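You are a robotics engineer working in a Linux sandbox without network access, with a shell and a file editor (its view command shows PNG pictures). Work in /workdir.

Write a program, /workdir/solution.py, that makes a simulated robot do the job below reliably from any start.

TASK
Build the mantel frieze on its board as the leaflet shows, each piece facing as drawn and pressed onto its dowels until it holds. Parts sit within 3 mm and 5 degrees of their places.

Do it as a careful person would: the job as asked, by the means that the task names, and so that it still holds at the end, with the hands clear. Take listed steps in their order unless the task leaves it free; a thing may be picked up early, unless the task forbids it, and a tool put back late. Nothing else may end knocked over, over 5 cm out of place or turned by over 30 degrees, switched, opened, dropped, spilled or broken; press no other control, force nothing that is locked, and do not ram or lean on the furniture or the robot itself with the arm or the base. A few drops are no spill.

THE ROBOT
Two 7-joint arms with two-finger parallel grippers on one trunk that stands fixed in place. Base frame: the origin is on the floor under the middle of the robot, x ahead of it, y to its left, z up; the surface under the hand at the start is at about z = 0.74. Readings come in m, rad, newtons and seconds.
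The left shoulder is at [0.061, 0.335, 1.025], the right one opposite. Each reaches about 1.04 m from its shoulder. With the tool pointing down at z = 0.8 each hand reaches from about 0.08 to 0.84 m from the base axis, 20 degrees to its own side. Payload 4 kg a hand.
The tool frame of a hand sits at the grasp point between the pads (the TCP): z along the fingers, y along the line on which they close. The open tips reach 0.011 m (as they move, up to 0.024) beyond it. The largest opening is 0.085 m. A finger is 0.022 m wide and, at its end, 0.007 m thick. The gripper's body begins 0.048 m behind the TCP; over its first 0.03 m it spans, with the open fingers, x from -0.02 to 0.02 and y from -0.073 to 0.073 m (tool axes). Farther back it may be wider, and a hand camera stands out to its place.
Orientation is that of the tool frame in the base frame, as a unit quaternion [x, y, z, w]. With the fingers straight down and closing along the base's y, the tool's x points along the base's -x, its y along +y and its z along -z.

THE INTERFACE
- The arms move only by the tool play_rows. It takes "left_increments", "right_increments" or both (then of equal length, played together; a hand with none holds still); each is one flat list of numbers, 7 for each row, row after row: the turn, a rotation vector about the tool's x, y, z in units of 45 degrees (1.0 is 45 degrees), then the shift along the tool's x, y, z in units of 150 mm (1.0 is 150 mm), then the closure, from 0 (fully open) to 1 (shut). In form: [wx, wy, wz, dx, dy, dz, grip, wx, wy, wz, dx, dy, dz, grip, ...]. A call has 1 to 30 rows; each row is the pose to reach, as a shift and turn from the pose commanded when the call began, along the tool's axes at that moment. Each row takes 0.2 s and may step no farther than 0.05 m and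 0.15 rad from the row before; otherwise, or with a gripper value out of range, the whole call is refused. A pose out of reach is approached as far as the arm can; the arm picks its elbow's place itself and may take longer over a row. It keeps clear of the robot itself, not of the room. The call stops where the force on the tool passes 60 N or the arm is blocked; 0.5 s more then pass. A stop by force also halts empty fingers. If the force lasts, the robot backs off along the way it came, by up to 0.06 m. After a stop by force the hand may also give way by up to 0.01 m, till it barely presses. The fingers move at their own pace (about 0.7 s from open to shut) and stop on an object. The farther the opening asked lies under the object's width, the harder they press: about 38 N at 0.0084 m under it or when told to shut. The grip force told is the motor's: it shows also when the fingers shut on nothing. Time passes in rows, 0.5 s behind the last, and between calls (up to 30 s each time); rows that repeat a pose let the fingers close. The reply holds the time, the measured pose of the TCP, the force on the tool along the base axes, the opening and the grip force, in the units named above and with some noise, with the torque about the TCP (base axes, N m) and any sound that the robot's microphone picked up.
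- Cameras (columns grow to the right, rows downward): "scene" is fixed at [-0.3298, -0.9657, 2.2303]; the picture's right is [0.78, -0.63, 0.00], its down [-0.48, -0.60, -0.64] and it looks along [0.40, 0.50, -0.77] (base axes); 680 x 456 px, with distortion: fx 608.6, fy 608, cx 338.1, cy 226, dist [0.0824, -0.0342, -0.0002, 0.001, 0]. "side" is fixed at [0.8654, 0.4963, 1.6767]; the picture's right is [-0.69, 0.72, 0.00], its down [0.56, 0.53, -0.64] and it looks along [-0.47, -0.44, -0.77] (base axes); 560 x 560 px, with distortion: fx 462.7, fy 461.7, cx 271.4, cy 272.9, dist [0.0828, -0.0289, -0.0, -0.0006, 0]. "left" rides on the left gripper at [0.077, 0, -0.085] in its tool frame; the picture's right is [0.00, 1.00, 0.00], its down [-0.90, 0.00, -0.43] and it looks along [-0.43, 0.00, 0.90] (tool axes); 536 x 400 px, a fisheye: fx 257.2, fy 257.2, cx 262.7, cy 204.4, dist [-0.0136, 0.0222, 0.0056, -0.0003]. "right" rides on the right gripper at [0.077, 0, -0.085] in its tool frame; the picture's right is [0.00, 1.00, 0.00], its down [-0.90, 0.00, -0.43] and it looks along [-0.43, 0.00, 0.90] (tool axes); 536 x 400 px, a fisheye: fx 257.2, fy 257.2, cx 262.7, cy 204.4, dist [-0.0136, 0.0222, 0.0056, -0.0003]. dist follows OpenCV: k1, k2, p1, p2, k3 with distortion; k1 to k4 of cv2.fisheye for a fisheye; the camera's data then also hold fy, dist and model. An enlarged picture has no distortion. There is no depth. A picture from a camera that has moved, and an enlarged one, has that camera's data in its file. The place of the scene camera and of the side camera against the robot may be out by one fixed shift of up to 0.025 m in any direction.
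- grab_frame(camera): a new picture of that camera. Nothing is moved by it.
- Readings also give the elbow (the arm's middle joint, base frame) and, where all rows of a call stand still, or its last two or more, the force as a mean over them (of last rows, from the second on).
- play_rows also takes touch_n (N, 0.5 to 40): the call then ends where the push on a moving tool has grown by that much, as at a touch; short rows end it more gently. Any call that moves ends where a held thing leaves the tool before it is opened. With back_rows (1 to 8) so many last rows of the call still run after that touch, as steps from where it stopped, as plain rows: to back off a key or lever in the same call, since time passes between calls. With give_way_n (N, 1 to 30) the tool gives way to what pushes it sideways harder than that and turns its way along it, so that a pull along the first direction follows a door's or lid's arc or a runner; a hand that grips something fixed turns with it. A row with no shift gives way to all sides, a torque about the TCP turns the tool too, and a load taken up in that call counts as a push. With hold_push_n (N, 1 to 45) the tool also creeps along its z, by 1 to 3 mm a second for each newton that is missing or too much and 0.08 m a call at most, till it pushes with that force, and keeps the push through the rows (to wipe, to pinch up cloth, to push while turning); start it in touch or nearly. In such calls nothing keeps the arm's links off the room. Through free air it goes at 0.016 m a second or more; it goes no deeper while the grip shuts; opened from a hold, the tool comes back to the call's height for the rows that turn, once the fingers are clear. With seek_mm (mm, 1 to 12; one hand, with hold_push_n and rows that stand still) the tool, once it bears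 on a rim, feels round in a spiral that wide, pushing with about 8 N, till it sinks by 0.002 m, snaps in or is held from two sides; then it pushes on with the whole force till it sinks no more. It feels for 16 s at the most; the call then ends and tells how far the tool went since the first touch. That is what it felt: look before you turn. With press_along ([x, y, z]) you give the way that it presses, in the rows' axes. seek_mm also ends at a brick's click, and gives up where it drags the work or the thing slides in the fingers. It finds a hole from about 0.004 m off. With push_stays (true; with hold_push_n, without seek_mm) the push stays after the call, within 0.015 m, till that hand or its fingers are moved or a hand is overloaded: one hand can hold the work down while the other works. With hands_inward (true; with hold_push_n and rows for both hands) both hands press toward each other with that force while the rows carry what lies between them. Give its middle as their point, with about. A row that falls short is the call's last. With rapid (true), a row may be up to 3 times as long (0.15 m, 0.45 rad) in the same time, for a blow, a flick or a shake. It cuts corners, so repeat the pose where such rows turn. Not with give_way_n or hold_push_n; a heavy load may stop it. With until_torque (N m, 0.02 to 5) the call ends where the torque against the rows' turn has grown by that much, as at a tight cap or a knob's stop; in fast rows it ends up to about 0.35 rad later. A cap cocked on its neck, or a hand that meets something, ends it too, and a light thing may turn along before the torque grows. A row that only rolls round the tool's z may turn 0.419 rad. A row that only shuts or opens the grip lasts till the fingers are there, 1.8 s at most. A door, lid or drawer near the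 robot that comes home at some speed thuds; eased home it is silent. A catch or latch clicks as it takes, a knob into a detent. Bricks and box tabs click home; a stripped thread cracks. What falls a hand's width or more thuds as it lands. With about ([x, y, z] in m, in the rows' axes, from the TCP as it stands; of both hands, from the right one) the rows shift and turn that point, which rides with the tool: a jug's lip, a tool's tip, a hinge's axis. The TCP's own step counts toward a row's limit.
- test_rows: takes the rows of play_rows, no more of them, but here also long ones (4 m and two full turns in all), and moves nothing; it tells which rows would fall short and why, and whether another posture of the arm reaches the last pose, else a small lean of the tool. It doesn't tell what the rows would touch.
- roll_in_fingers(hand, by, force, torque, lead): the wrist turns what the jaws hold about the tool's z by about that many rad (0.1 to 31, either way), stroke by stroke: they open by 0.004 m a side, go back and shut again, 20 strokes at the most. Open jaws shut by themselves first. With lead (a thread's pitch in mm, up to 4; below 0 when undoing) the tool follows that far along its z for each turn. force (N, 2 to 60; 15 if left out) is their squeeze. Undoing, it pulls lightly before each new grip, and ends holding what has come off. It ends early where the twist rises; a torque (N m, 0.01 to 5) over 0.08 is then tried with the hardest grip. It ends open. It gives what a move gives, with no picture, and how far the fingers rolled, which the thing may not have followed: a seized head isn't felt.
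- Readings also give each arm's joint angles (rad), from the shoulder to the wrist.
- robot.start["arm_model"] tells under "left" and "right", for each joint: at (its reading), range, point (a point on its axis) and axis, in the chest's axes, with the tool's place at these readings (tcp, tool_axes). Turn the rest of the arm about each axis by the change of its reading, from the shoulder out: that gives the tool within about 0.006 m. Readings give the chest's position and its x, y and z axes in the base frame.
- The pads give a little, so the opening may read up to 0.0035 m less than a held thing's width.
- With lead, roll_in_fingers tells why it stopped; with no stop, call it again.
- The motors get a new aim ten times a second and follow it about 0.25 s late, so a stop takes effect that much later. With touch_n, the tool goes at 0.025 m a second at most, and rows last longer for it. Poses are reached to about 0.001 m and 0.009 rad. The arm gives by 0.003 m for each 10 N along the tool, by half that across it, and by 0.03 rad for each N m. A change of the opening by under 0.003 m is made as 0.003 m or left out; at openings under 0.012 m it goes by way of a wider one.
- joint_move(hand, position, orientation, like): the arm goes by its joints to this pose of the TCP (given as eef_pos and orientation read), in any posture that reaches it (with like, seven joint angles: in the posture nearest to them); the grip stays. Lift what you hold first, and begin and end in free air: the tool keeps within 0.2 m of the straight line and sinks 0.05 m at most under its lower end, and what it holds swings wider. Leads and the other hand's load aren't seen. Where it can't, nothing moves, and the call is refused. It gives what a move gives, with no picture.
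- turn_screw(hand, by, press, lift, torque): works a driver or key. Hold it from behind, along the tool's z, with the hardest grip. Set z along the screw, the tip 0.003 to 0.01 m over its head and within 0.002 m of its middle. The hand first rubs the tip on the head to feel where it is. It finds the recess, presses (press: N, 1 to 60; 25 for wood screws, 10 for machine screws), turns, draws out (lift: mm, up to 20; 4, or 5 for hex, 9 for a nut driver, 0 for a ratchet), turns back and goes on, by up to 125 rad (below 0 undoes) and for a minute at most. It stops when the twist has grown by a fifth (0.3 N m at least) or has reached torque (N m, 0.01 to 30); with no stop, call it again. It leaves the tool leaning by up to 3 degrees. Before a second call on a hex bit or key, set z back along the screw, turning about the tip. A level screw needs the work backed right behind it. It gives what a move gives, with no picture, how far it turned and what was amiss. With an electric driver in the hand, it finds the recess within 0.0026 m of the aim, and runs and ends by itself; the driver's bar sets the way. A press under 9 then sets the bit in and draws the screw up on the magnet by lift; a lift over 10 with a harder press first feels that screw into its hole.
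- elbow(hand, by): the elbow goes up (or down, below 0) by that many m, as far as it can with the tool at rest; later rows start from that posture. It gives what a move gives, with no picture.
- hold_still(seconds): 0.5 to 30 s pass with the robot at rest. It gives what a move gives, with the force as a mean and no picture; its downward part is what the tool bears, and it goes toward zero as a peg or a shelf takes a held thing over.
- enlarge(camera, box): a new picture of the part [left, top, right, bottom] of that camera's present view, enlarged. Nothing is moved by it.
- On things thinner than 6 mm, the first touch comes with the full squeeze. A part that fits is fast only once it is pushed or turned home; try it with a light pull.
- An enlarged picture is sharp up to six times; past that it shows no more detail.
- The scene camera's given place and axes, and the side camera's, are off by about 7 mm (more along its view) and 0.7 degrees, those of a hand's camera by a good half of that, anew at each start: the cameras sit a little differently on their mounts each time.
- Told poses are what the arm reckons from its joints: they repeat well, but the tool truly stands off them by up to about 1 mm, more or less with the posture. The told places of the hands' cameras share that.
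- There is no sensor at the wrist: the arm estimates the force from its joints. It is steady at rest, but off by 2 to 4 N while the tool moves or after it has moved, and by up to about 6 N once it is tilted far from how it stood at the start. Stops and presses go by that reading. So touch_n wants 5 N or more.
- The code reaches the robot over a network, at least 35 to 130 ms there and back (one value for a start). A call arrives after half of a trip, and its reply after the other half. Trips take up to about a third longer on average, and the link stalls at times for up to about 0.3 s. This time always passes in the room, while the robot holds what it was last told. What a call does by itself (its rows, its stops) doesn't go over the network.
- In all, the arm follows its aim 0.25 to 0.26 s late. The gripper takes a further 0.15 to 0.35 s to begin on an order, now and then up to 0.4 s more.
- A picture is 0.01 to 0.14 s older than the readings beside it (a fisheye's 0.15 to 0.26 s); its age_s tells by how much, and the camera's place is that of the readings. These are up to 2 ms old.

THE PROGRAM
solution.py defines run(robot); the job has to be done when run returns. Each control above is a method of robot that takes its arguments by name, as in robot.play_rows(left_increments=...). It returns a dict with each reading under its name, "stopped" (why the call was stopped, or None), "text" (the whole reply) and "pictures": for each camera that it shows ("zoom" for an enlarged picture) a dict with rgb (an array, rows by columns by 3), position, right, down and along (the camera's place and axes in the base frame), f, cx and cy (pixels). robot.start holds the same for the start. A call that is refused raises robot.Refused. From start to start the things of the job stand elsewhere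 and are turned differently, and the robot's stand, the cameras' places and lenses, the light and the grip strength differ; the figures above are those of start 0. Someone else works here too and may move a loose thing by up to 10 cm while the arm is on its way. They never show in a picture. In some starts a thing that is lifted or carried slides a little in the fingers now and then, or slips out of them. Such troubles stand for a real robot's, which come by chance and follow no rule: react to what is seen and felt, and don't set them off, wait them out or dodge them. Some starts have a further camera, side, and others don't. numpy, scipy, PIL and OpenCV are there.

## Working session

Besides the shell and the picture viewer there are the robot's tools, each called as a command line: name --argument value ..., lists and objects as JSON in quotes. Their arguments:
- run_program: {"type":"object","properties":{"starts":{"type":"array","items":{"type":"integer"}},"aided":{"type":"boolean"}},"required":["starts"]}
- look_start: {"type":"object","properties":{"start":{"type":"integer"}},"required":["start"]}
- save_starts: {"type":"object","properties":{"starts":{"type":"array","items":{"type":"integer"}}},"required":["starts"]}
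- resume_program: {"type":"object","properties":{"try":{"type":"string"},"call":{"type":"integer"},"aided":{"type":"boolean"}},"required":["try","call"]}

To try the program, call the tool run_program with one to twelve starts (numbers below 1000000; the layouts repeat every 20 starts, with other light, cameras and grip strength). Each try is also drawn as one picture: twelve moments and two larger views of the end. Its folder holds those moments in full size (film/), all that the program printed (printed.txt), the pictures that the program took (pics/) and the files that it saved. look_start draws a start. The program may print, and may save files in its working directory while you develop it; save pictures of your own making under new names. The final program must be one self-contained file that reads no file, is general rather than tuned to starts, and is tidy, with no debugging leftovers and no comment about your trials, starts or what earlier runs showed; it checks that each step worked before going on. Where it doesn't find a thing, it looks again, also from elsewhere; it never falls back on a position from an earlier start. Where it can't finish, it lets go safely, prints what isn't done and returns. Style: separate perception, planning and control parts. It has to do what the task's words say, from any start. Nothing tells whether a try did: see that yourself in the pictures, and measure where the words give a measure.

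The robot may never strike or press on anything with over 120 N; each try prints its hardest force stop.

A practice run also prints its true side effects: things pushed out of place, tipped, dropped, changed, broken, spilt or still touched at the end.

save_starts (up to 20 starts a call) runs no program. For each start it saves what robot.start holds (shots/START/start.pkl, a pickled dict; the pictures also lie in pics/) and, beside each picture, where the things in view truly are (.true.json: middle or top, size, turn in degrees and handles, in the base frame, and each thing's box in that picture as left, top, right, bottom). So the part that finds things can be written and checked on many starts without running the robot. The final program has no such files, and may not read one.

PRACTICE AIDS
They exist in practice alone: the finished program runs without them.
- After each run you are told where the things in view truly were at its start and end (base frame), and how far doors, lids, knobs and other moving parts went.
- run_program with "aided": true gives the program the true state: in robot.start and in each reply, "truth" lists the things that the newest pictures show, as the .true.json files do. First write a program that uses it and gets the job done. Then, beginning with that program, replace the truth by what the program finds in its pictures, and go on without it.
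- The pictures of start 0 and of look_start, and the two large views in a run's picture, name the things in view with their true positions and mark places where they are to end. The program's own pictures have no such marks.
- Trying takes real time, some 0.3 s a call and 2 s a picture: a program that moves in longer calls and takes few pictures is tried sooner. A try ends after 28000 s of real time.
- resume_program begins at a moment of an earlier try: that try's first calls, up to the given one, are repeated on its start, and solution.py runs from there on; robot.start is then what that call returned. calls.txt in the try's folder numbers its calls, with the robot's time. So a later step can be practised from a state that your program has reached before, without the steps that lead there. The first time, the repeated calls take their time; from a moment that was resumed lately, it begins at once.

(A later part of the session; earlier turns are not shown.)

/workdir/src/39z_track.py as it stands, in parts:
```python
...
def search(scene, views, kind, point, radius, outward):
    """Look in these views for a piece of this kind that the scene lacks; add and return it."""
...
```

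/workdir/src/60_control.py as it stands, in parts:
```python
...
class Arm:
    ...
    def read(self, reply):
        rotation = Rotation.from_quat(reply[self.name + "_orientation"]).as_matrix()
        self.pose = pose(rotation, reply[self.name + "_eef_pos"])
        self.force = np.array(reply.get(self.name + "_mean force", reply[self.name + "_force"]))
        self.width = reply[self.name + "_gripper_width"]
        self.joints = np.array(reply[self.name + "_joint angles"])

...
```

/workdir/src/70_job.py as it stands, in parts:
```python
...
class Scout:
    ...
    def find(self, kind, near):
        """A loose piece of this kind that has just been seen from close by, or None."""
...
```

View /workdir/v/a.png

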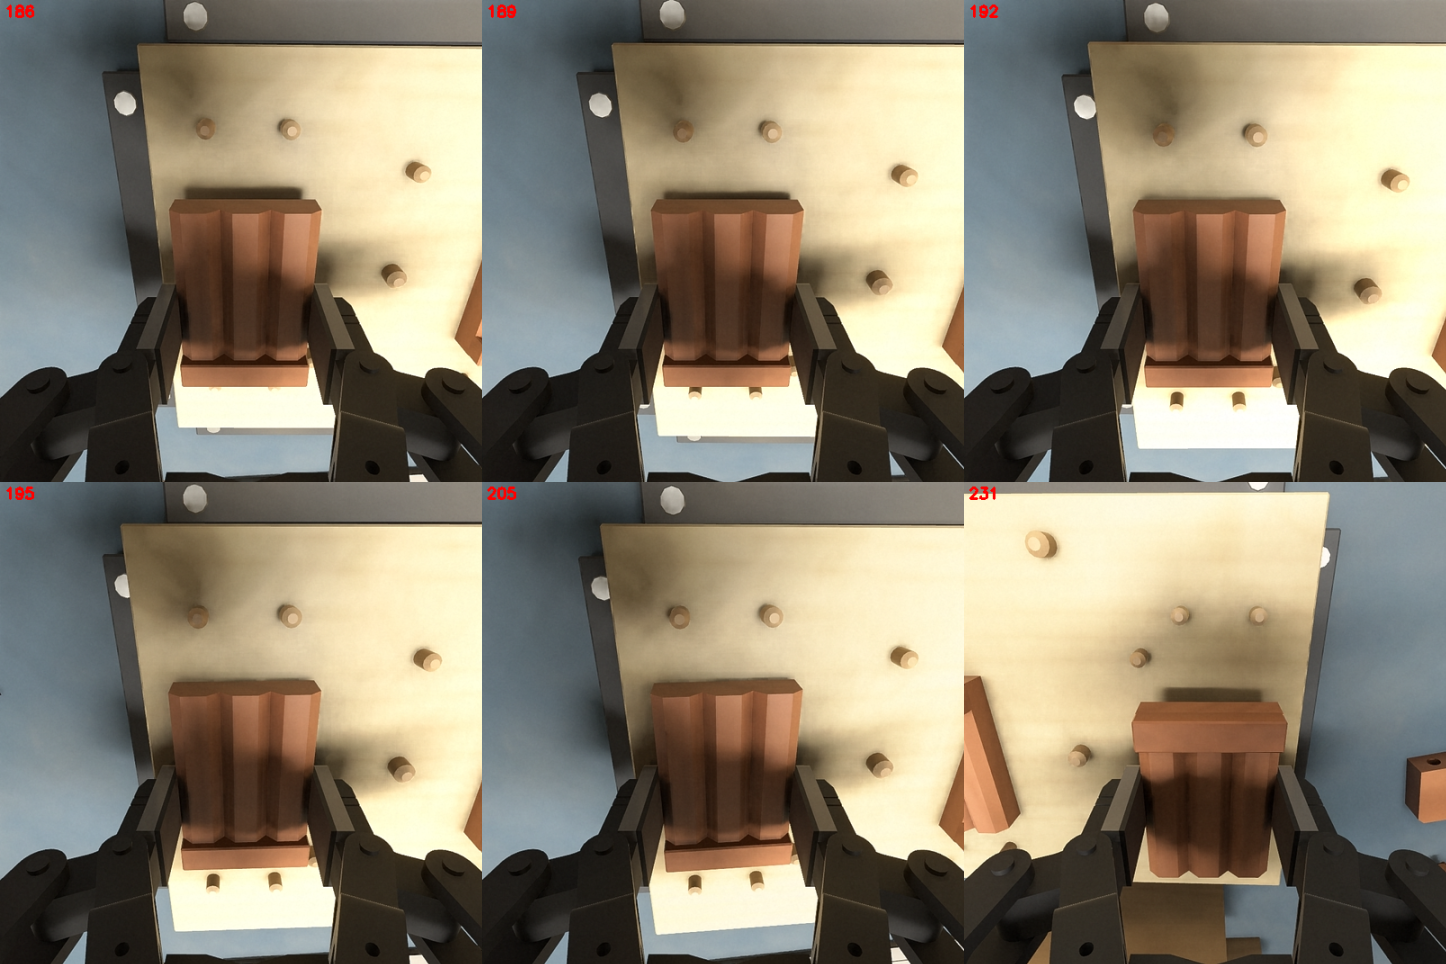

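```bash
cd /workdir; grep -E "profile|refresh|MOVE|SETBACK|SEARCH" runs/021_start9/printed.txt | sed -n '1,2p;30,70p' | cut -c1-330
```

```text
[53 149s 136] refresh [3, 3, 2, 4, 1, 4, 0] roun2(0.419,0.047,180) 0.98, dark0(0.380,0.066,0) 0.61, dark0(0.328,0.050,-178) 0.66, groo0(0.413,0.422,82) 0.58, groo0(0.689,0.473,76) 0.48, groo0(0.583,0.433,-127) 0.51, tall1(0.352,-0.230,-19) 0.15, tall1(0.444,-0.248,-0) 0.16, tall1(0.635,-0.264,179) 0.12, tall1(0.736,-0.233,-147) 
[55 173s 145] refresh [3, 3, 2, 4, 1, 4, 0] groo0(0.412,0.421,82) 0.61
[429 965s 1761] MOVE toothed strip right w48 tilt 0/0 to [ 0.494 -0.011  0.759] slot q [-0.611  1.049 -1.169]
[458 1020s 1800] refresh [0, 0, 0, 1, 1, 3, 1] toot0(0.620,-0.365,2) 0.18
[458 1020s 1800] MOVE toothed strip right w48 tilt 0/0 to [ 0.494 -0.131  0.759] slot q [-0.389  1.211 -1.105]
[504 1096s 1862] refresh [0, 0, 0, 1, 1, 3, 1] roun0(0.379,0.066,0) 0.53, toot0(0.433,0.276,108) 0.03
[507 1103s 1867] profile roun0(0.379,0.066,0) 0.53
[507 1103s 1867] SETBACK there is no way to bring the rounded moulding to its place
[513 1117s 1889] SEARCH [509, 511, 513] 4 (0.378, 0.281, 0.74) (-0.0, 1.0, 0.0) -> roun0(0.378,0.066,0) 0.38
[518 1146s 1904] refresh [0, 0, 0, 1, 1, 3, 1] roun0(0.379,0.066,0) 0.50
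[523 1160s 1911] profile roun0(0.379,0.066,0) 0.50
[523 1160s 1911] SETBACK there is no way to bring the rounded moulding to its place
[529 1174s 1934] SEARCH [525, 527, 529] 4 (0.379, 0.281, 0.74) (-0.0, 1.0, 0.0) -> roun0(0.378,0.066,0) 0.32
[534 1204s 1947] refresh [0, 0, 0, 1, 1, 3, 1] roun0(0.379,0.066,0) 0.57
[539 1218s 1956] profile roun0(0.379,0.066,0) 0.57
[539 1218s 1956] SETBACK there is no way to bring the rounded moulding to its place
[545 1232s 1978] SEARCH [541, 543, 545] 4 (0.379, 0.281, 0.74) (-0.0, 1.0, 0.0) -> roun0(0.378,0.066,0) 0.34
[550 1262s 1991] refresh [0, 0, 0, 1, 1, 3, 1] roun0(0.379,0.066,-0) 0.46
[555 1277s 1998] profile roun0(0.379,0.066,-0) 0.46
[555 1277s 1998] SETBACK there is no way to bring the rounded moulding to its place
[561 1290s 2023] SEARCH [557, 559, 561] 4 (0.379, 0.281, 0.74) (0.0, 1.0, 0.0) -> roun0(0.378,0.066,0) 0.34
[566 1321s 2033] refresh [0, 0, 0, 1, 1, 3, 1] roun0(0.379,0.066,0) 0.49
[571 1336s 2039] profile roun0(0.379,0.066,0) 0.49
[571 1336s 2039] SETBACK there is no way to bring the rounded moulding to its place
[577 1350s 2060] SEARCH [573, 575, 577] 4 (0.379, 0.281, 0.74) (-0.0, 1.0, 0.0) -> roun0(0.378,0.066,0) 0.33
[582 1380s 2070] refresh [0, 0, 0, 1, 1, 3, 1] roun0(0.379,0.066,0) 0.49
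[587 1396s 2076] profile roun0(0.379,0.066,0) 0.49
[587 1396s 2076] SETBACK there is no way to bring the rounded moulding to its place
[593 1409s 2097] SEARCH [589, 591, 593] 4 (0.379, 0.281, 0.74) (-0.0, 1.0, 0.0) -> roun0(0.378,0.066,0) 0.33
[598 1438s 2106] refresh [0, 0, 0, 1, 1, 3, 1] roun0(0.379,0.066,-180) 0.47
[603 1453s 2112] profile roun0(0.379,0.066,0) 0.47
[603 1453s 2112] SETBACK there is no way to bring the rounded moulding to its place
[609 1466s 2133] SEARCH [605, 607, 609] 4 (0.379, 0.281, 0.74) (-0.0, 1.0, 0.0) -> roun0(0.378,0.066,0) 0.33
[614 1496s 2143] refresh [0, 0, 1, 1, 0, 3, 1] dark0(0.380,0.067,0) 0.51
[619 1511s 2148] profile roun0(0.379,0.066,0) 0.51
[619 1511s 2148] SETBACK there is no way to bring the rounded moulding to its place
```

```bash
cd /workdir; cat > st.py <<'E'
import re,glob,sys
for f in sorted(glob.glob('runs/0*/printed.txt')):
    if int(f.split('/')[1][:3])<int(sys.argv[1]): continue
    L=open(f).read().split('\n'); cur=None; out=[]; n=0
    for l in L:
        m=re.search(r'\[(\d+).*MOVE (\w+).* (left|right) .*slot',l)
        if m: cur=[m.group(2),m.group(1),m.group(3),[]]; n+=1
        elif 'MOVE' in l: cur=None
        m=re.search(r'held .*\| at ([^|]*)\|',l)
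        if m and cur: cur[3].append([float(v) for v in m.group(1).split()])
        if cur and ('release' in l or 'SETBACK' in l):
            zs=[a for a in cur[3]]
            if any(3.5<a[2]<9 for a in zs) or 'SETBACK' in l:
                out.append(f'   {cur[:3]} '+' | '.join(' '.join(map(str,a)) for a in zs[1:6])+ ' '+l[l.find('release'):][:90])
            cur=None
    if n: print(f,n); print('\n'.join(out))
E
python3 st.py 14 | cut -c1-330
```

```text
runs/015_start0/printed.txt 2

runs/016_start0/printed.txt 13
   ['grooved', '76', 'left'] -0.6 -0.1 10.5 0.2 -0.2 0.0 | 0.3 -0.6 6.6 -0.2 0.1 0.0 | 0.1 -0.6 11.0 -0.2 0.2 0.0 | 0.6 0.5 1.7 0.2 -0.2 0.0 release  788.4:-4,4,16 783.4:-2,1,8 783.5:-0,0,3
   ['tall', '480', 'right'] 4.4 -0.8 10.4 0.2 0.1 0.0 | 0.3 0.2 6.8 -0.3 1.1 0.2 | 3.4 -0.1 11.3 -0.1 -0.1 0.2 | -0.1 0.3 6.2 -0.1 0.7 0.1 | -0.1 0.4 6.4 0.2 0.8 0.0 s
runs/017_start0/printed.txt 12
   ['grooved', '47', 'left'] -1.4 0.0 10.9 -0.1 0.1 -0.2 | -0.3 -0.0 6.3 -0.2 0.0 0.3 | 0.6 -0.8 11.6 -0.1 0.0 0.3 | 0.2 0.1 1.8 0.1 -0.2 -0.2 release  787.1:-4,3,16 783.1:-1,0,8
   ['toothed', '303', 'right'] -2.4 -0.5 10.2 -0.3 -0.0 0.0 | 0.5 0.3 5.9 0.2 -1.1 -0.0 | -2.7 0.3 10.4 -0.0 0.7 0.1 | 0.9 0.2 0.5 0.1 -0.5 -0.5 release  788.0:-5,-3,14 782.7:-1,1,4
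runs/017_start1/printed.txt 7
   ['grooved', '46', 'left']  e
   ['grooved', '61', 'left']  s
   ['grooved', '70', 'left']  s
   ['grooved', '78', 'left']  s
   ['grooved', '86', 'left']  s
   ['grooved', '94', 'left']  s
   ['grooved', '102', 'left']  s
runs/018_start0/printed.txt 7
   ['rosette', '163', 'left'] -0.3 -0.7 10.5 -0.4 0.2 0.1 | 0.3 0.2 6.5 2.6 1.0 -0.3 | -0.3 -0.1 11.0 0.2 0.3 0.2 | 0.5 -0.9 7.2 0.3 -0.4 0.0 | 0.2 0.4 10.2 -0.1 -0.1 -0.1 release  788.8:-4,3,15 788.3:-4,2,17 782.7:-3,3,10
runs/018_start2/printed.txt 10
   ['grooved', '104', 'left']  s
runs/018_start3/printed.txt 7
   ['rosette', '223', 'right'] -0.9 -0.7 11.5 -0.7 -0.4 0.2 | 0.4 0.4 6.5 -6.8 0.8 0.1 | -0.3 -1.2 10.1 -0.2 0.4 0.2 | 0.2 -0.2 1.8 -0.2 0.1 0.4 release  788.0:-5,-2,14 783.5:-5,-4,9
runs/018_start4/printed.txt 18
   ['rounded', '430', 'left'] 1.9 -1.1 10.3 -0.1 -0.1 0.2 | 0.4 0.8 9.7 0.1 -0.2 -0.3 | -0.3 0.7 10.8 0.5 0.2 -0.1 | 0.0 0.4 10.7 0.2 -0.2 -0.1 | 0.4 -1.0 7.3 0.1 0.1 0.3 release  799.4:-2,4,14 793.0:1,3,5
   ['tall', '508', 'right'] 1.8 0.3 9.7 0.2 -0.3 0.0 | 0.1 -0.3 6.2 -0.1 0.3 0.1 | 2.1 0.7 9.9 0.2 -0.3 -0.5 | -0.1 0.1 6.0 -0.2 0.3 0.1 | 0.9 0.3 1.5 -0.0 -1.3 0.1 release  798.5:-4,-3,13 798.2:-4,-3,14 791.4:1,-1,5
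   ['tall', '555', 'left'] 2.0 -0.5 10.1 -0.3 0.5 0.1 | 0.0 0.1 6.5 0.2 0.3 0.1 | 2.3 -0.6 10.4 -0.2 -0.3 -0.3 | -0.1 -0.1 1.2 0.2 0.2 0.1 release  796.3:-3,3,15 791.0:-2,1,7
   ['tall', '657', 'right'] 1.4 0.3 9.4 0.1 0.0 -0.1 | 0.4 0.5 6.6 -0.1 -0.3 0.0 | 2.4 -0.5 10.4 0.2 0.0 -0.1 | -0.0 0.3 1.1 0.2 0.1 -0.2 release  795.9:-3,-3,11 790.3:-2,-3,7
runs/018_start5/printed.txt 6

runs/018_start6/printed.txt 7

runs/020_start1/printed.txt 10
   ['rosette', '234', 'left'] -0.2 0.5 10.2 0.1 0.7 0.0 | 0.7 -0.7 5.5 1.3 1.2 -0.0 | 0.3 -0.5 5.9 12.8 8.4 0.1 s
runs/020_start5/printed.txt 10
   ['grooved', '147', 'left']  s
   ['toothed', '327', 'left'] -3.0 -0.1 10.7 -0.1 0.5 0.2 | 0.9 -0.3 6.1 0.3 -1.2 0.2 | -1.9 0.2 10.4 -0.1 -0.1 0.1 | 0.8 -0.1 0.6 0.2 -0.6 -0.5 release  789.1:-2,1,0 783.5:1,0,7
runs/021_start10/printed.txt 8

runs/021_start11/printed.txt 7

runs/021_start12/printed.txt 18
   ['rounded', '471', 'left'] 2.4 -0.3 10.3 0.0 0.4 -0.2 | 0.3 0.5 10.0 0.3 -0.3 -0.2 | -0.1 -0.3 10.7 -0.1 -0.2 0.1 | -0.1 0.5 5.9 0.3 -0.1 0.1 | 2.3 -0.7 10.5 -0.1 -0.2 0.2 release  798.3:-4,5,15 793.4:0,4,7
   ['tall', '589', 'right'] 1.3 0.1 10.9 -0.0 0.6 0.0 | 0.2 -0.0 6.6 -0.1 1.5 0.2 | 2.7 -0.4 10.9 0.0 0.2 0.2 | 0.2 0.5 6.5 0.1 1.1 0.3 | 2.6 -0.0 10.5 -0.1 -0.1 0.2 release  791.9:-4,-4,17 791.9:-0,-2,0 785.2:-2,-3,11
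runs/021_start13/printed.txt 11
   ['grooved', '116', 'left'] 0.0 0.6 10.4 -0.1 0.2 0.0 | 0.3 -0.4 5.9 -0.0 0.1 0.0 | 0.2 -0.1 10.2 0.0 0.1 -0.5 | 0.2 -0.3 1.0 0.0 0.0 0.0 release  787.5:-4,3,12 782.6:-1,0,5
   ['grooved', '171', 'right'] 0.3 -0.5 10.5 0.2 -0.3 0.3 | 0.2 0.3 5.6 -0.1 0.1 0.1 | -0.9 0.2 6.7 -0.9 0.1 0.5 | 0.3 -0.8 11.5 -1.5 0.1 0.2 | 0.3 -0.9 11.5 -1.6 0.0 0.2 s
   ['grooved', '222', 'right'] 0.9 0.1 19.4 0.1 0.2 0.6 | 3.2 0.3 21.6 -0.4 0.7 0.1 s
   ['grooved', '250', 'right'] 0.4 0.1 19.2 0.1 0.1 0.0 | 1.6 0.1 22.9 -0.3 3.4 0.1 s
   ['grooved', '277', 'right'] 0.3 -1.0 19.1 0.1 0.3 -0.1 | 2.2 -0.0 21.3 -0.1 1.1 -0.2 s
   ['grooved', '304', 'right'] -0.6 -0.3 19.3 -0.2 0.1 0.1 | 7.4 -0.3 20.4 -0.8 -2.8 0.3 | -0.9 -0.2 21.4 -0.7 0.8 -0.1 s
   ['grooved', '331', 'right'] -0.5 -0.4 19.3 -0.1 0.1 -0.1 | 6.5 0.4 19.1 -0.0 0.2 -0.3 | -0.5 0.4 19.1 -0.2 0.6 -0.3 s
   ['grooved', '358', 'right'] 0.8 -0.2 19.0 0.2 0.3 -0.2 | 0.4 0.2 19.5 -0.0 10.6 -0.6 | -0.0 0.3 22.7 -0.5 0.6 -0.1 s
   ['grooved', '385', 'right'] 0.2 0.0 19.3 0.3 0.2 0.0 | 1.5 -0.2 21.5 -0.4 2.6 0.0 s
runs/021_start6/printed.txt 7
   ['grooved', '67', 'right']  s
runs/021_start7/printed.txt 19
   ['grooved', '115', 'left']  s
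   ['rounded', '454', 'left'] 2.7 0.2 11.4 0.2 0.0 -0.4 | 0.2 -1.3 10.1 -0.6 -0.1 0.2 | 0.3 0.7 10.8 -0.1 0.1 0.2 | -0.2 -0.4 10.3 -0.1 0.0 -0.1 | -0.1 -0.1 6.0 -0.0 0.1 -0.0 release  798.9:-3,3,14 793.6:1,2,4
   ['tall', '548', 'right'] 2.4 -0.5 10.5 0.0 0.4 0.0 | 0.4 0.2 6.3 -0.0 -0.2 -0.3 | 2.5 -0.6 10.4 -0.0 -0.1 -0.3 | 0.2 0.1 6.3 0.1 0.0 0.2 | 2.2 0.5 10.4 0.4 0.0 -0.3 release  791.4:-3,-5,14 791.1:-5,-5,13 785.7:-1,-4,6
   ['tall', '607', 'right'] 1.9 -0.7 10.3 -0.3 0.1 -0.4 | 0.2 0.2 6.4 -0.1 0.4 -0.0 | 3.0 0.2 10.1 0.0 0.1 -0.1 | 0.2 0.1 0.9 0.1 -0.2 -0.0 release  791.1:-1,-1,1 785.7:0,-2,5
runs/021_start8/printed.txt 11
   ['grooved', '116', 'left']  s
   ['dark', '279', 'left'] -2.3 0.6 10.6 0.1 0.2 0.2 | -0.0 1.1 10.4 0.3 0.3 -0.1 | 0.4 -0.5 11.2 -0.0 -0.4 0.0 | 0.0 0.1 6.0 0.2 -0.2 0.1 | -1.7 -0.3 11.2 -0.0 0.2 0.0 release  798.0:-7,3,14 793.2:-3,1,8
   ['toothed', '361', 'right']  s
runs/021_start9/printed.txt 13
   ['grooved', '173', 'left'] -0.3 0.5 10.6 0.0 0.0 0.1 | 0.3 -0.3 5.9 0.1 0.1 0.1 | 0.1 -0.1 10.1 0.0 -0.4 -0.4 | 0.1 -0.2 1.1 0.1 -0.0 0.1 release  787.2:-4,5,15 782.4:-2,2,6
   ['rosette', '237', 'left']  s
   ['toothed', '458', 'right'] -1.4 0.6 11.4 0.1 -0.9 -0.0 | 0.3 -0.1 6.5 -0.4 -0.2 0.2 | -2.0 -0.3 10.5 0.2 0.3 0.2 | -0.1 0.3 6.4 -0.4 -0.0 0.3 | -2.3 -0.5 10.6 0.1 -0.2 -0.3 release  788.1:-2,0,1 787.9:-2,-0,1 787.5:-1,-0,0 782.1:-4,-1,8
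```

```bash
cd /workdir; cat src/45_plan.py src/40_reach.py
```

```text
# ======================================================================================
# Planning, part 2: grips, and the moves that bring a piece to its place
# ======================================================================================

FINGER_SLACK = 8 * MM       # the fingers open this much wider than the piece
LIFT = shift(z=46 * MM)     # every grip must also be in reach this far up
STEEPEST = 62 * DEG


def tilt_of(tools):
    return np.arccos(np.clip(-tools[..., 2, 2], -1, 1))


class Grips:
    """The ways to hold one kind of piece: tool poses in the piece's frame, widths and costs."""

    def __init__(self, kind):
        self.groups, poses, costs = [], [], []
        for axis, extra in kind.pinches.items():
            width = kind.high[axis] - kind.low[axis]
            tools, cost = self._across(kind, axis, width)
            if not len(tools):
                continue
            palm = Boxes([(np.eye(4), [*hand_boxes(width)[6:],
                                       ((-0.019, -width / 2, -0.06), (0.019, width / 2, finger_reach(width) - 0.046))])])
            free = palm.gaps(tools, Boxes([(np.eye(4), kind.boxes)]), 5 * MM) > 3 * MM
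            self.groups.append((width, len(poses) + np.arange(free.sum())))
            poses.extend(tools[free])
            costs.extend(cost[free] + extra)
        self.poses, self.costs = np.array(poses), np.array(costs)
        self.widths = np.concatenate([np.full(len(members), width) for width, members in self.groups])

    @staticmethod
    def _across(kind, axis, width):
        closing, first, second = np.roll(np.eye(3), -axis, 0)
        low, high = np.clip(kind.boxes[0], -0.06, 0.06)
        low[axis] = high[axis] = kind.middle[axis]
        face = np.array(list(itertools.product(*[np.arange(a + 0.5 * MM, b, MM) if b > a else [a]
                                                 for a, b in zip(low, high)])))
        floors = [-rest[2, :3] for rest in kind.rests] + [-rest[2, :3] * (-1, -1, 1) for rest in kind.rests[1:]
                                                         if len(kind.symmetries) == 2]
        offsets = [0] if kind is ROSETTE else [0, 3.5, -3.5, 7, -7, 12, -12, 18, -18]
        tools, costs = [], []
        for angle, offset in itertools.product(np.arange(0, 360, 10) * DEG, offsets):
            along = np.cos(angle) * first + np.sin(angle) * second
            across = np.cross(closing, along)
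            line = (low + high) / 2 + offset * MM * across
            depths = {round(((kind.hull.corners @ down).max() - line @ down - gap - 0.011 * abs(across @ down))
                            / (along @ down), 4)
                      for down in floors if along @ down > np.cos(STEEPEST)
                      for gap in np.array([1.7, 5.5, 10, 18, 27]) * MM}
            for depth in depths:
                tip = line + depth * along
                behind = (tip - face) @ along
                held = (np.abs((face - tip) @ across) < 0.011) & (behind > 0) & (behind < 0.036)
                if held.sum() < 70:
                    continue
                lever = face[held].mean(0) - kind.middle
                cost = (2.0 * max(1 - held.sum() / 240, 0) ** 1.5
                        + (lever[1] / 0.012 if kind.is_long else np.linalg.norm(lever) / 0.018) ** 2)
                for side in (1, -1) if cost < 2.5 else ():
                    tools.append(pose(np.c_[side * across, side * closing, along], tip - finger_reach(width) * along))
                    costs.append(cost)
        return np.array(tools), np.array(costs)


class Move:
    """One arm takes a piece from one pose to another: a slot, or a spot on the table."""

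    def __init__(self, arm, start, hold, width, goal, slot):
        self.arm, self.start, self.hold, self.width, self.goal, self.slot = arm, start, hold, width, goal, slot


class Planner:
    """Chooses grips, moves and poses of the hands, from the scene as it is believed to be."""

    REGRIP_COST = 2.5

    def __init__(self, scene, arms):
        self.scene, self.arms = scene, arms
        self.grips = {kind: Grips(kind) for kind in LEAFLET_ORDER}
        self.failures = []      # (arm, tool pose) that did not work

    def _strain(self, arm, tools, lifts=(np.eye(4), LIFT)):
        strain = np.mean([arm.reach.strain(lift @ tools) for lift in lifts], 0)
        for failed, tool in self.failures:
            if failed is arm:
                strain = strain + 2.0 * ((np.linalg.norm(tools[..., :3, 3] - tool[:3, 3], axis=-1) < 0.03)
                                         & ((tools[..., :3, :3] * tool[:3, :3]).sum((-1, -2)) > 2.85))
        return strain

    def _rate(self, grips, places, obstacles=None, easy_tilt=38 * DEG):
        """Cost of each arm and grip at each of these poses, which differ only by level moves."""
        costs = np.full((len(places), len(self.arms), len(grips.poses)), np.inf, np.float32)
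        for width, members in grips.groups:
            hand = Boxes([(np.eye(4), hand_boxes(width, FINGER_SLACK))])
            tools = places[0] @ grips.poses[members]
            members = members[(tilt_of(tools) < STEEPEST) & (hand.lowest(tools) > self.scene.table_height + 1.0 * MM)]
            tools = np.array(places)[:, None] @ grips.poses[members]
            cost = np.stack([self._strain(arm, tools) for arm in self.arms], 1) + (tilt_of(tools[0]) / easy_tilt) ** 2
            if obstacles is not None:
                open_ = np.isfinite(cost).any(1)
                gaps = np.zeros(open_.shape)
                gaps[open_] = hand.gaps(tools[open_], obstacles, 5 * MM)
                cost += np.where(gaps < 1.0 * MM, np.inf, 0.5 * (1 - gaps / (5 * MM)) ** 2)[:, None]
            costs[:, :, members] = cost
        return costs.reshape(len(places), -1)

    def _spots(self, piece, obstacles):
        """Free spots on the table: some that both arms reach best, some roomy ones near the piece."""
        points = Grid(self.scene.table_outline.min(0), self.scene.table_outline.max(0), 0.015,
                      self.scene.table_height + 0.008).points.reshape(-1, 3)
        local = np.einsum("pni,nij->pnj", points[:, None] - obstacles.middles, obstacles.axes)
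        room = np.linalg.norm(np.maximum(np.abs(local) - obstacles.halves, 0), axis=2).min(1)
        room = np.minimum(room, self.scene.inside_table(points) - 0.015)
        stretch = np.array([np.linalg.norm(points[:, :2] - arm.reach.shoulder[:2], axis=1) for arm in self.arms])
        detour = np.linalg.norm(points - piece.middle, axis=1)
        spots = []
        for order, least, spacing in ((stretch.max(0), 0.04, 0.03), (stretch.max(0), 0.07, 0.05),
                                      (detour + np.abs(stretch.min(0) - 0.5), 0.07, 0.07)):
            order = np.where(room > least, order, np.inf)
            for _ in range(12):
                best = order.argmin()
                if np.isfinite(order[best]):
                    spots.append((points[best], 1.5 * detour[best] + max(0.08 - room[best], 0) / 0.06))
                    order[np.linalg.norm(points - points[best], axis=1) < spacing] = np.inf
        return spots

    def _stages(self, piece, obstacles, rests):
        """Poses to set a piece down in, with their costs: one pair of arrays for each way to rest."""
        kind, spots = piece.kind, self._spots(piece, obstacles)
        body = Boxes([(np.eye(4), kind.boxes)])
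        for rest in rests if spots else ():
            places = np.array([shift(*spot[:2], self.scene.table_height) @ turn(EZ, yaw) @ rest
                               for spot, _ in spots for yaw in np.arange(12) * 30 * DEG])
            corners = np.swapaxes(places[:, :3, :3] @ kind.hull.corners.T, 1, 2) + places[:, None, :3, 3]
            free = (body.gaps(places, obstacles, 0.02) > 0.012) & (self.scene.inside_table(corners).min(1) > 0.015)
            if free.any():
                yield places[free], np.repeat([extra for _, extra in spots], 12)[free]

    def clearance(self, arm, places):
        """Room round the hand that lets go of its load at each of these poses."""
        hand = Boxes([(np.eye(4), hand_boxes(arm.width, FINGER_SLACK))])
        return hand.gaps(places @ arm.hold, self.scene.obstacles(without=arm.load), 5 * MM)

    def resting_place(self, arm):
        """A pose on the table in which the arm can leave its load as it now holds it, or None."""
        piece = arm.load
        for places, costs in self._stages(piece, self.scene.obstacles(without=piece), [piece.kind.nearest_rest(piece.pose)]):
            tools = places @ arm.hold
            costs = costs + self._strain(arm, tools) + 0.4 * turn_between(arm.aim, tools)
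            costs[self.clearance(arm, places) < 3 * MM] = np.inf
            if np.isfinite(costs.min()):
                return places[costs.argmin()]
        return None

    def next_move(self, piece):
        """The first move of the cheapest way to bring the piece to a free slot, or None."""
        kind, obstacles = piece.kind, self.scene.obstacles(without=piece)
        grips = self.grips[kind]
        gripping = np.tile(grips.costs, len(self.arms))
        starts = [piece.pose @ symmetry for symmetry in kind.symmetries]
        ends = [(self.scene.board @ slot @ symmetry, slot)
                for slot in self.scene.free_slots(kind) for symmetry in kind.symmetries]
        at_start = np.concatenate([self._rate(grips, [start], obstacles) for start in starts]) + gripping
        at_end = self._rate(grips, [end for end, _ in ends], obstacles, 25 * DEG)
        first, last = at_start.min(0), at_end.min(0)

        def move(choice, goal, slot):
            arm, grip = divmod(choice, len(grips.poses))
            return Move(self.arms[arm], starts[at_start[:, choice].argmin()], grips.poses[grip],
                        grips.widths[grip], goal, slot)

        direct = (first + last).argmin()
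        cost = first[direct] + last[direct]
        if cost > self.REGRIP_COST + first.min() + (last + gripping).min():
            rest = kind.nearest_rest(piece.pose)
            for rests, count in (([kind.rests[0]], 1), (kind.rests if rest[2, 2] < -0.5 else [kind.rests[0], rest], 3)):
                staged = self._by_stages(piece, obstacles, rests, count, first, last, cost)
                if staged:
                    return move(*staged, None)
                if np.isfinite(cost):
                    break
        return move(direct, *ends[at_end[:, direct].argmin()]) if np.isfinite(cost) else None

    def _by_stages(self, piece, obstacles, rests, count, first, last, ceiling):
        """First grip and first stage of the best way by up to so many stages, if it beats the ceiling.

        Grips at a stage are only checked against the obstacles once a best way leads through it."""
        grips = self.grips[piece.kind]
        gripping = np.tile(grips.costs, len(self.arms)).astype(np.float32)
        groups = list(self._stages(piece, obstacles, rests))
        if not groups:
            return None
        stages, extras = map(np.concatenate, zip(*groups))
        costs, extras = np.concatenate([self._rate(grips, places) for places, _ in groups]), extras + self.REGRIP_COST
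        checked = set()
        while len(checked) < 150:
            onward, levels = last, []
            for _ in range(count):
                from_stage = (costs + (gripping + onward)).min(1) + extras
                levels.append((onward, from_stage))
                onward = np.minimum(last, (costs + from_stage[:, None].astype(np.float32)).min(0))
            choice = grip = (first + onward).argmin()
            if not first[choice] + onward[choice] < ceiling - 1e-3:
                return None
            chain = []
            for onward, from_stage in levels[::-1]:
                stage = (costs[:, grip] + from_stage).argmin()
                if last[grip] <= costs[stage, grip] + from_stage[stage]:
                    break
                chain.append(stage)
                grip = (costs[stage] + gripping + onward).argmin()
            if checked.issuperset(chain):
                return choice, stages[chain[0]]
            for stage in set(chain) - checked:
                costs[stage] = self._rate(grips, [stages[stage]], obstacles)[0]
                checked.add(stage)
        return None

    def press_pose(self, piece, offset, favoured):
        """Arm and pose whose shut fingertips bear on the crown of a piece that is home, or None."""
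        kind, hand = piece.kind, Boxes([(np.eye(4), hand_boxes(0.0))])
        tools, costs = [], []
        for yaw, pitch, aside in itertools.product(np.arange(24) * 15 * DEG, np.arange(-40, 41, 8) * DEG,
                                                   np.array([0, 2, 4, 6]) * MM):
            tool = hand_pose((0, 0, 0), yaw, pitch)
            bearing = tool[:3, :3] @ (0.011 * np.sign(pitch), 0, finger_reach(0.0))
            if not pitch or aside <= 2 * MM:
                tools.append(piece.pose @ shift(*kind.crown + np.r_[offset + (kind.away * aside, 0), 0] - bearing) @ tool)
                costs.append((pitch / (20 * DEG)) ** 2 + 0.3 * bool(pitch) + aside / 0.01)
        tools = np.array(tools)
        gaps = hand.gaps(tools, self.scene.obstacles(without=piece), 4 * MM)
        clear = hand.gaps(shift(z=2 * MM) @ tools, Boxes([(piece.pose, kind.boxes)]), 2 * MM) > 1.0 * MM
        costs = np.where(clear & (gaps > 1.2 * MM), costs + (1 - gaps / (4 * MM)) ** 2, np.inf)
        costs = np.array([costs + self._strain(arm, tools) + 1.5 * (arm is not favoured)
                          + 0.4 * turn_between(arm.aim, tools) for arm in self.arms])
        arm, best = np.unravel_index(costs.argmin(), costs.shape)
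        return (self.arms[arm], tools[best]) if np.isfinite(costs[arm, best]) else None

    def viewpoint(self, arm, target, distance, sight=-EZ, attitude=None, wide=None):
        """Cost and pose of a hand that sees the target from about that distance and direction.

        It may be asked to keep near an attitude, or to lay the picture's width along a line."""
        tools = VIEWING_ATTITUDES.copy()
        sights = tools[:, :3, :3] @ CLEAR_SIGHT
        tools[:, :3, 3] = target - distance * sights - tools[:, :3, :3] @ arm.mount[:3, 3]
        costs = (self._strain(arm, tools, (np.eye(4),)) + 2 * np.linalg.norm(target - arm.reach.shoulder)
                 + (np.arccos(np.clip(sights @ unit(np.asarray(sight)), -1, 1)) / (14 * DEG)) ** 2
                 + (0.4 * turn_between(arm.aim, tools) if attitude is None else 2 * turn_between(attitude, tools)))
        if wide is not None:
            costs += 12 * (1 - (tools[:, :3, 1] @ wide) ** 2)
        order = np.argsort(costs)[:min(300, np.isfinite(costs).sum())]
        hand = Boxes([(np.eye(4), hand_boxes(arm.opening))])
        obstacles = self._obstacles_for(arm) if self.arms[1 - self.arms.index(arm)].load else self.scene.obstacles()
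        free = order[hand.gaps(tools[order], obstacles, 0.03) > 0.025]
        return (costs[free[0]], tools[free[0]]) if len(free) else (np.inf, None)

    def clear_above(self, arm):
        """The lowest pose straight over the hand's at which the fingers can open and shut freely."""
        hand = Boxes([(np.eye(4), [box for opening in np.linspace(0, max(arm.width, arm.opening), 5)
                                   for box in hand_boxes(opening)[:4]])])
        tools = np.array([shift(z=height) @ arm.aim for height in np.arange(0, 0.1, 0.005)])
        free = hand.gaps(tools, self.scene.obstacles(), 0.01) > 0.006
        return tools[free.argmax() if free.any() else -1]

    def _obstacles_for(self, arm):
        other = self.arms[1 - self.arms.index(arm)]
        room = hand_boxes(other.opening) + np.array([-0.015, 0.015])[:, None]
        return self.scene.obstacles(arm.load, [(other.aim, room)])

    def route(self, arm, goal):
        """Rows that lead straight up, across just over everything on the way, and straight down."""
        carried = [(inverse(arm.hold), arm.load.kind.boxes)] if arm.load else []
        widths = (arm.width,) if arm.load else (arm.width, arm.opening)
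        body = Boxes([(np.eye(4), hand_boxes(width)) for width in widths] + carried)
        obstacles = self._obstacles_for(arm)
        way = arm.reach.sweep(arm.aim, goal, arm.joints[6])
        lowest = body.lowest(np.array(way))
        best, best_gap = None, -np.inf
        for floor in self.scene.table_height + np.array([0.04, 0.052, 0.066, 0.085, 0.12, 0.18, 0.28]):
            across = [arm.reach.pulled_in(shift(z=max(floor - low, 0)) @ tool) for tool, low in zip(way, lowest)]
            dense = across[:1] + [tool for a, b in zip(across, across[1:]) for tool in straight(a, b, 0.012)]
            gap = body.gaps(np.array(dense), obstacles, 0.011).min()
            if gap > best_gap + 1e-4:
                best, best_gap = across, gap
            if gap > 0.0105:
                break
        rows = straight(arm.aim, best[0], 0.015) + best[:1]
        for a, b in zip(best, best[1:]):
            rows += straight(a, b, 0.045, turn_step=0.14)
        return rows + best[-1:] + straight(best[-1], goal, 0.015)


CLEAR_SIGHT = np.array([-np.sin(7 * DEG), 0, np.cos(7 * DEG)])      # from the camera, past the fingers
VIEWING_ATTITUDES = np.array([hand_pose((0, 0, 0), yaw * DEG, pitch * DEG) @ turn(EX, roll * DEG)
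                              for yaw in range(0, 360, 15) for pitch in range(-57, 44, 10)
                              for roll in range(-40, 41, 10)])


# ======================================================================================
# Planning, part 1: what an arm can reach, and paths
# ======================================================================================

HAND_DOWN = turn(EY, np.pi)


def hand_pose(position, yaw=0.0, pitch=0.0):
    """Tool pointing down, turned by yaw; a positive pitch swings the camera's side down."""
    return shift(*position) @ turn(EZ, yaw) @ turn(EY, -pitch) @ HAND_DOWN


def straight(start, goal, step, count=None, turn_step=0.12):
    twist = to_twist(inverse(start) @ goal)
    count = count or int(np.ceil(max(np.linalg.norm(twist[:3]) / step,
                                     np.linalg.norm(twist[3:]) / turn_step, 0.5)))
    return [start @ from_twist(twist * (k + 1) / count) for k in range(count)]


def swing_and_spin(tool):
    """A tool's attitude as a spin about the vertical, followed by a swing away from it."""
    axis = np.cross(-EZ, tool[:3, 2])
    swing = unit(axis) * np.arctan2(np.linalg.norm(axis), -tool[2, 2])
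    return swing, heading(from_twist(np.r_[0, 0, 0, -swing]) @ tool @ HAND_DOWN)


class Reach:
    """The arm as shoulder, elbow and wrist, with the elbow up and a little outward."""

    SPAN = (0.27, 0.733)
    BEND = 1.95
    RAISE = 80 * DEG    # of the upper arm: through the upright, the shoulder's joints would flip
    ROLL = 3.2      # a little past the joint's stop: the elbow makes up for that

    def __init__(self, model, start):
        axes, origin = np.array(start["chest axes"]), np.array(start["chest position"])
        points = np.array(model["point"]) @ axes + origin
        tcp = np.array(model["tcp"]) @ axes + origin
        self.shoulder, self.side = points[1], np.sign(points[1, 1])
        self.upper, self.fore = np.linalg.norm(points[[3, 5]] - points[[1, 3]], axis=1)
        self.hand = np.linalg.norm(tcp - points[5])
        tool = pose((np.array(model["tool_axes"]) @ axes).T, tcp)
        self.roll_sign = np.sign(np.array(model["axis"][6]) @ axes @ tool[:3, 2])
        self.roll_zero = 0.0
        self.roll_zero = model["at"][6] - self._roll(tool, unit(points[5] - points[3]))

    def wrist(self, tools):
        return tools[..., :3, 3] - self.hand * tools[..., :3, 2]

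    def _roll(self, tools, forearm):
        across, along = (tools[..., :3, 1] * forearm).sum(-1), (tools[..., :3, 0] * forearm).sum(-1)
        return wrap(self.roll_zero - self.roll_sign * np.arctan2(across, along))

    def posture(self, tools):
        """Span from shoulder to wrist; the wrist's bend, its part that folds the way the elbow
        does, and its roll."""
        line = self.wrist(tools) - self.shoulder
        span = np.linalg.norm(line, axis=-1, keepdims=True)
        line = line / span
        foot = np.clip((self.upper ** 2 - self.fore ** 2 + span ** 2) / (2 * span), 0, self.upper)
        outward = self.side * unit(np.cross(EZ, line))
        raised = unit(self.side * np.cross(line, outward) + 0.25 * outward)
        forearm = unit((span - foot) * line - np.sqrt(self.upper ** 2 - foot ** 2) * raised)
        bend = np.arccos(np.clip((forearm * tools[..., :3, 2]).sum(-1), -1, 1))
        fold = (np.cross(forearm, tools[..., :3, 2]) * np.cross(raised, line)).sum(-1)
        return span[..., 0], bend, fold, self._roll(tools, forearm)

    def strain(self, tools):
        """Zero for easy poses, growing toward the arm's limits, infinite beyond them."""
        span, bend, fold, roll = self.posture(tools)
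        near_limits = (np.maximum(span - 0.69, 0) / 0.04 + np.maximum(0.33 - span, 0) / 0.06
                       + np.maximum(np.abs(roll) - 2.85, 0) / 0.4 + np.maximum(0.45 - fold, 0) / 0.3)
        line = self.wrist(tools) - self.shoulder
        possible = ((span > self.SPAN[0]) & (span < self.SPAN[1]) & (bend < self.BEND) & (fold > 0.15)
                    & (np.linalg.norm(line[..., :2], axis=-1) > self._nearest(line[..., 2])))
        return np.where(possible, near_limits, np.inf)

    def _nearest(self, height):
        """How near the wrist may come to the shoulder's vertical, at this height over the shoulder."""
        drop = self.upper * np.sin(self.RAISE) - height
        return self.upper * np.cos(self.RAISE) + np.sqrt(np.maximum(self.fore ** 2 - drop ** 2, 0))

    def pulled_in(self, tool):
        """The pose, shifted level toward or away from the shoulder as far as the reach demands."""
        line = self.wrist(tool) - self.shoulder
        near, far = np.sqrt(np.maximum(np.square(self.SPAN) - line[2] ** 2, 0))
        flat = np.linalg.norm(line[:2])
        return shift(*line[:2] * (np.clip(flat, max(near, self._nearest(line[2])), far) / flat - 1)) @ tool

    def sweep(self, start, goal, roll):
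        """A way from pose to pose that spins the way round that the wrist's roll allows."""
        (swing0, spin0), (swing1, spin1) = swing_and_spin(start), swing_and_spin(goal)
        ways = []
        for spin in wrap(spin1 - spin0) + 2 * np.pi * np.array([0, -1, 1]):
            length = max((abs(spin) + np.linalg.norm(swing1 - swing0)) / 0.12,
                         np.linalg.norm(goal[:3, 3] - start[:3, 3]) / 0.035)
            tools = np.array([shift(*start[:3, 3] * (1 - share) + goal[:3, 3] * share)
                              @ from_twist(np.r_[0, 0, 0, swing0 * (1 - share) + swing1 * share])
                              @ turn(EZ, spin0 + spin * share) @ HAND_DOWN
                              for share in np.linspace(0, 1, int(length) + 2)])
            rolls = np.unwrap(np.r_[roll, self.posture(tools)[3]])
            ways.append((max(abs(rolls[-1]), self.ROLL), abs(spin), list(tools)))
        return min(ways, key=lambda way: way[:2])[2]
```

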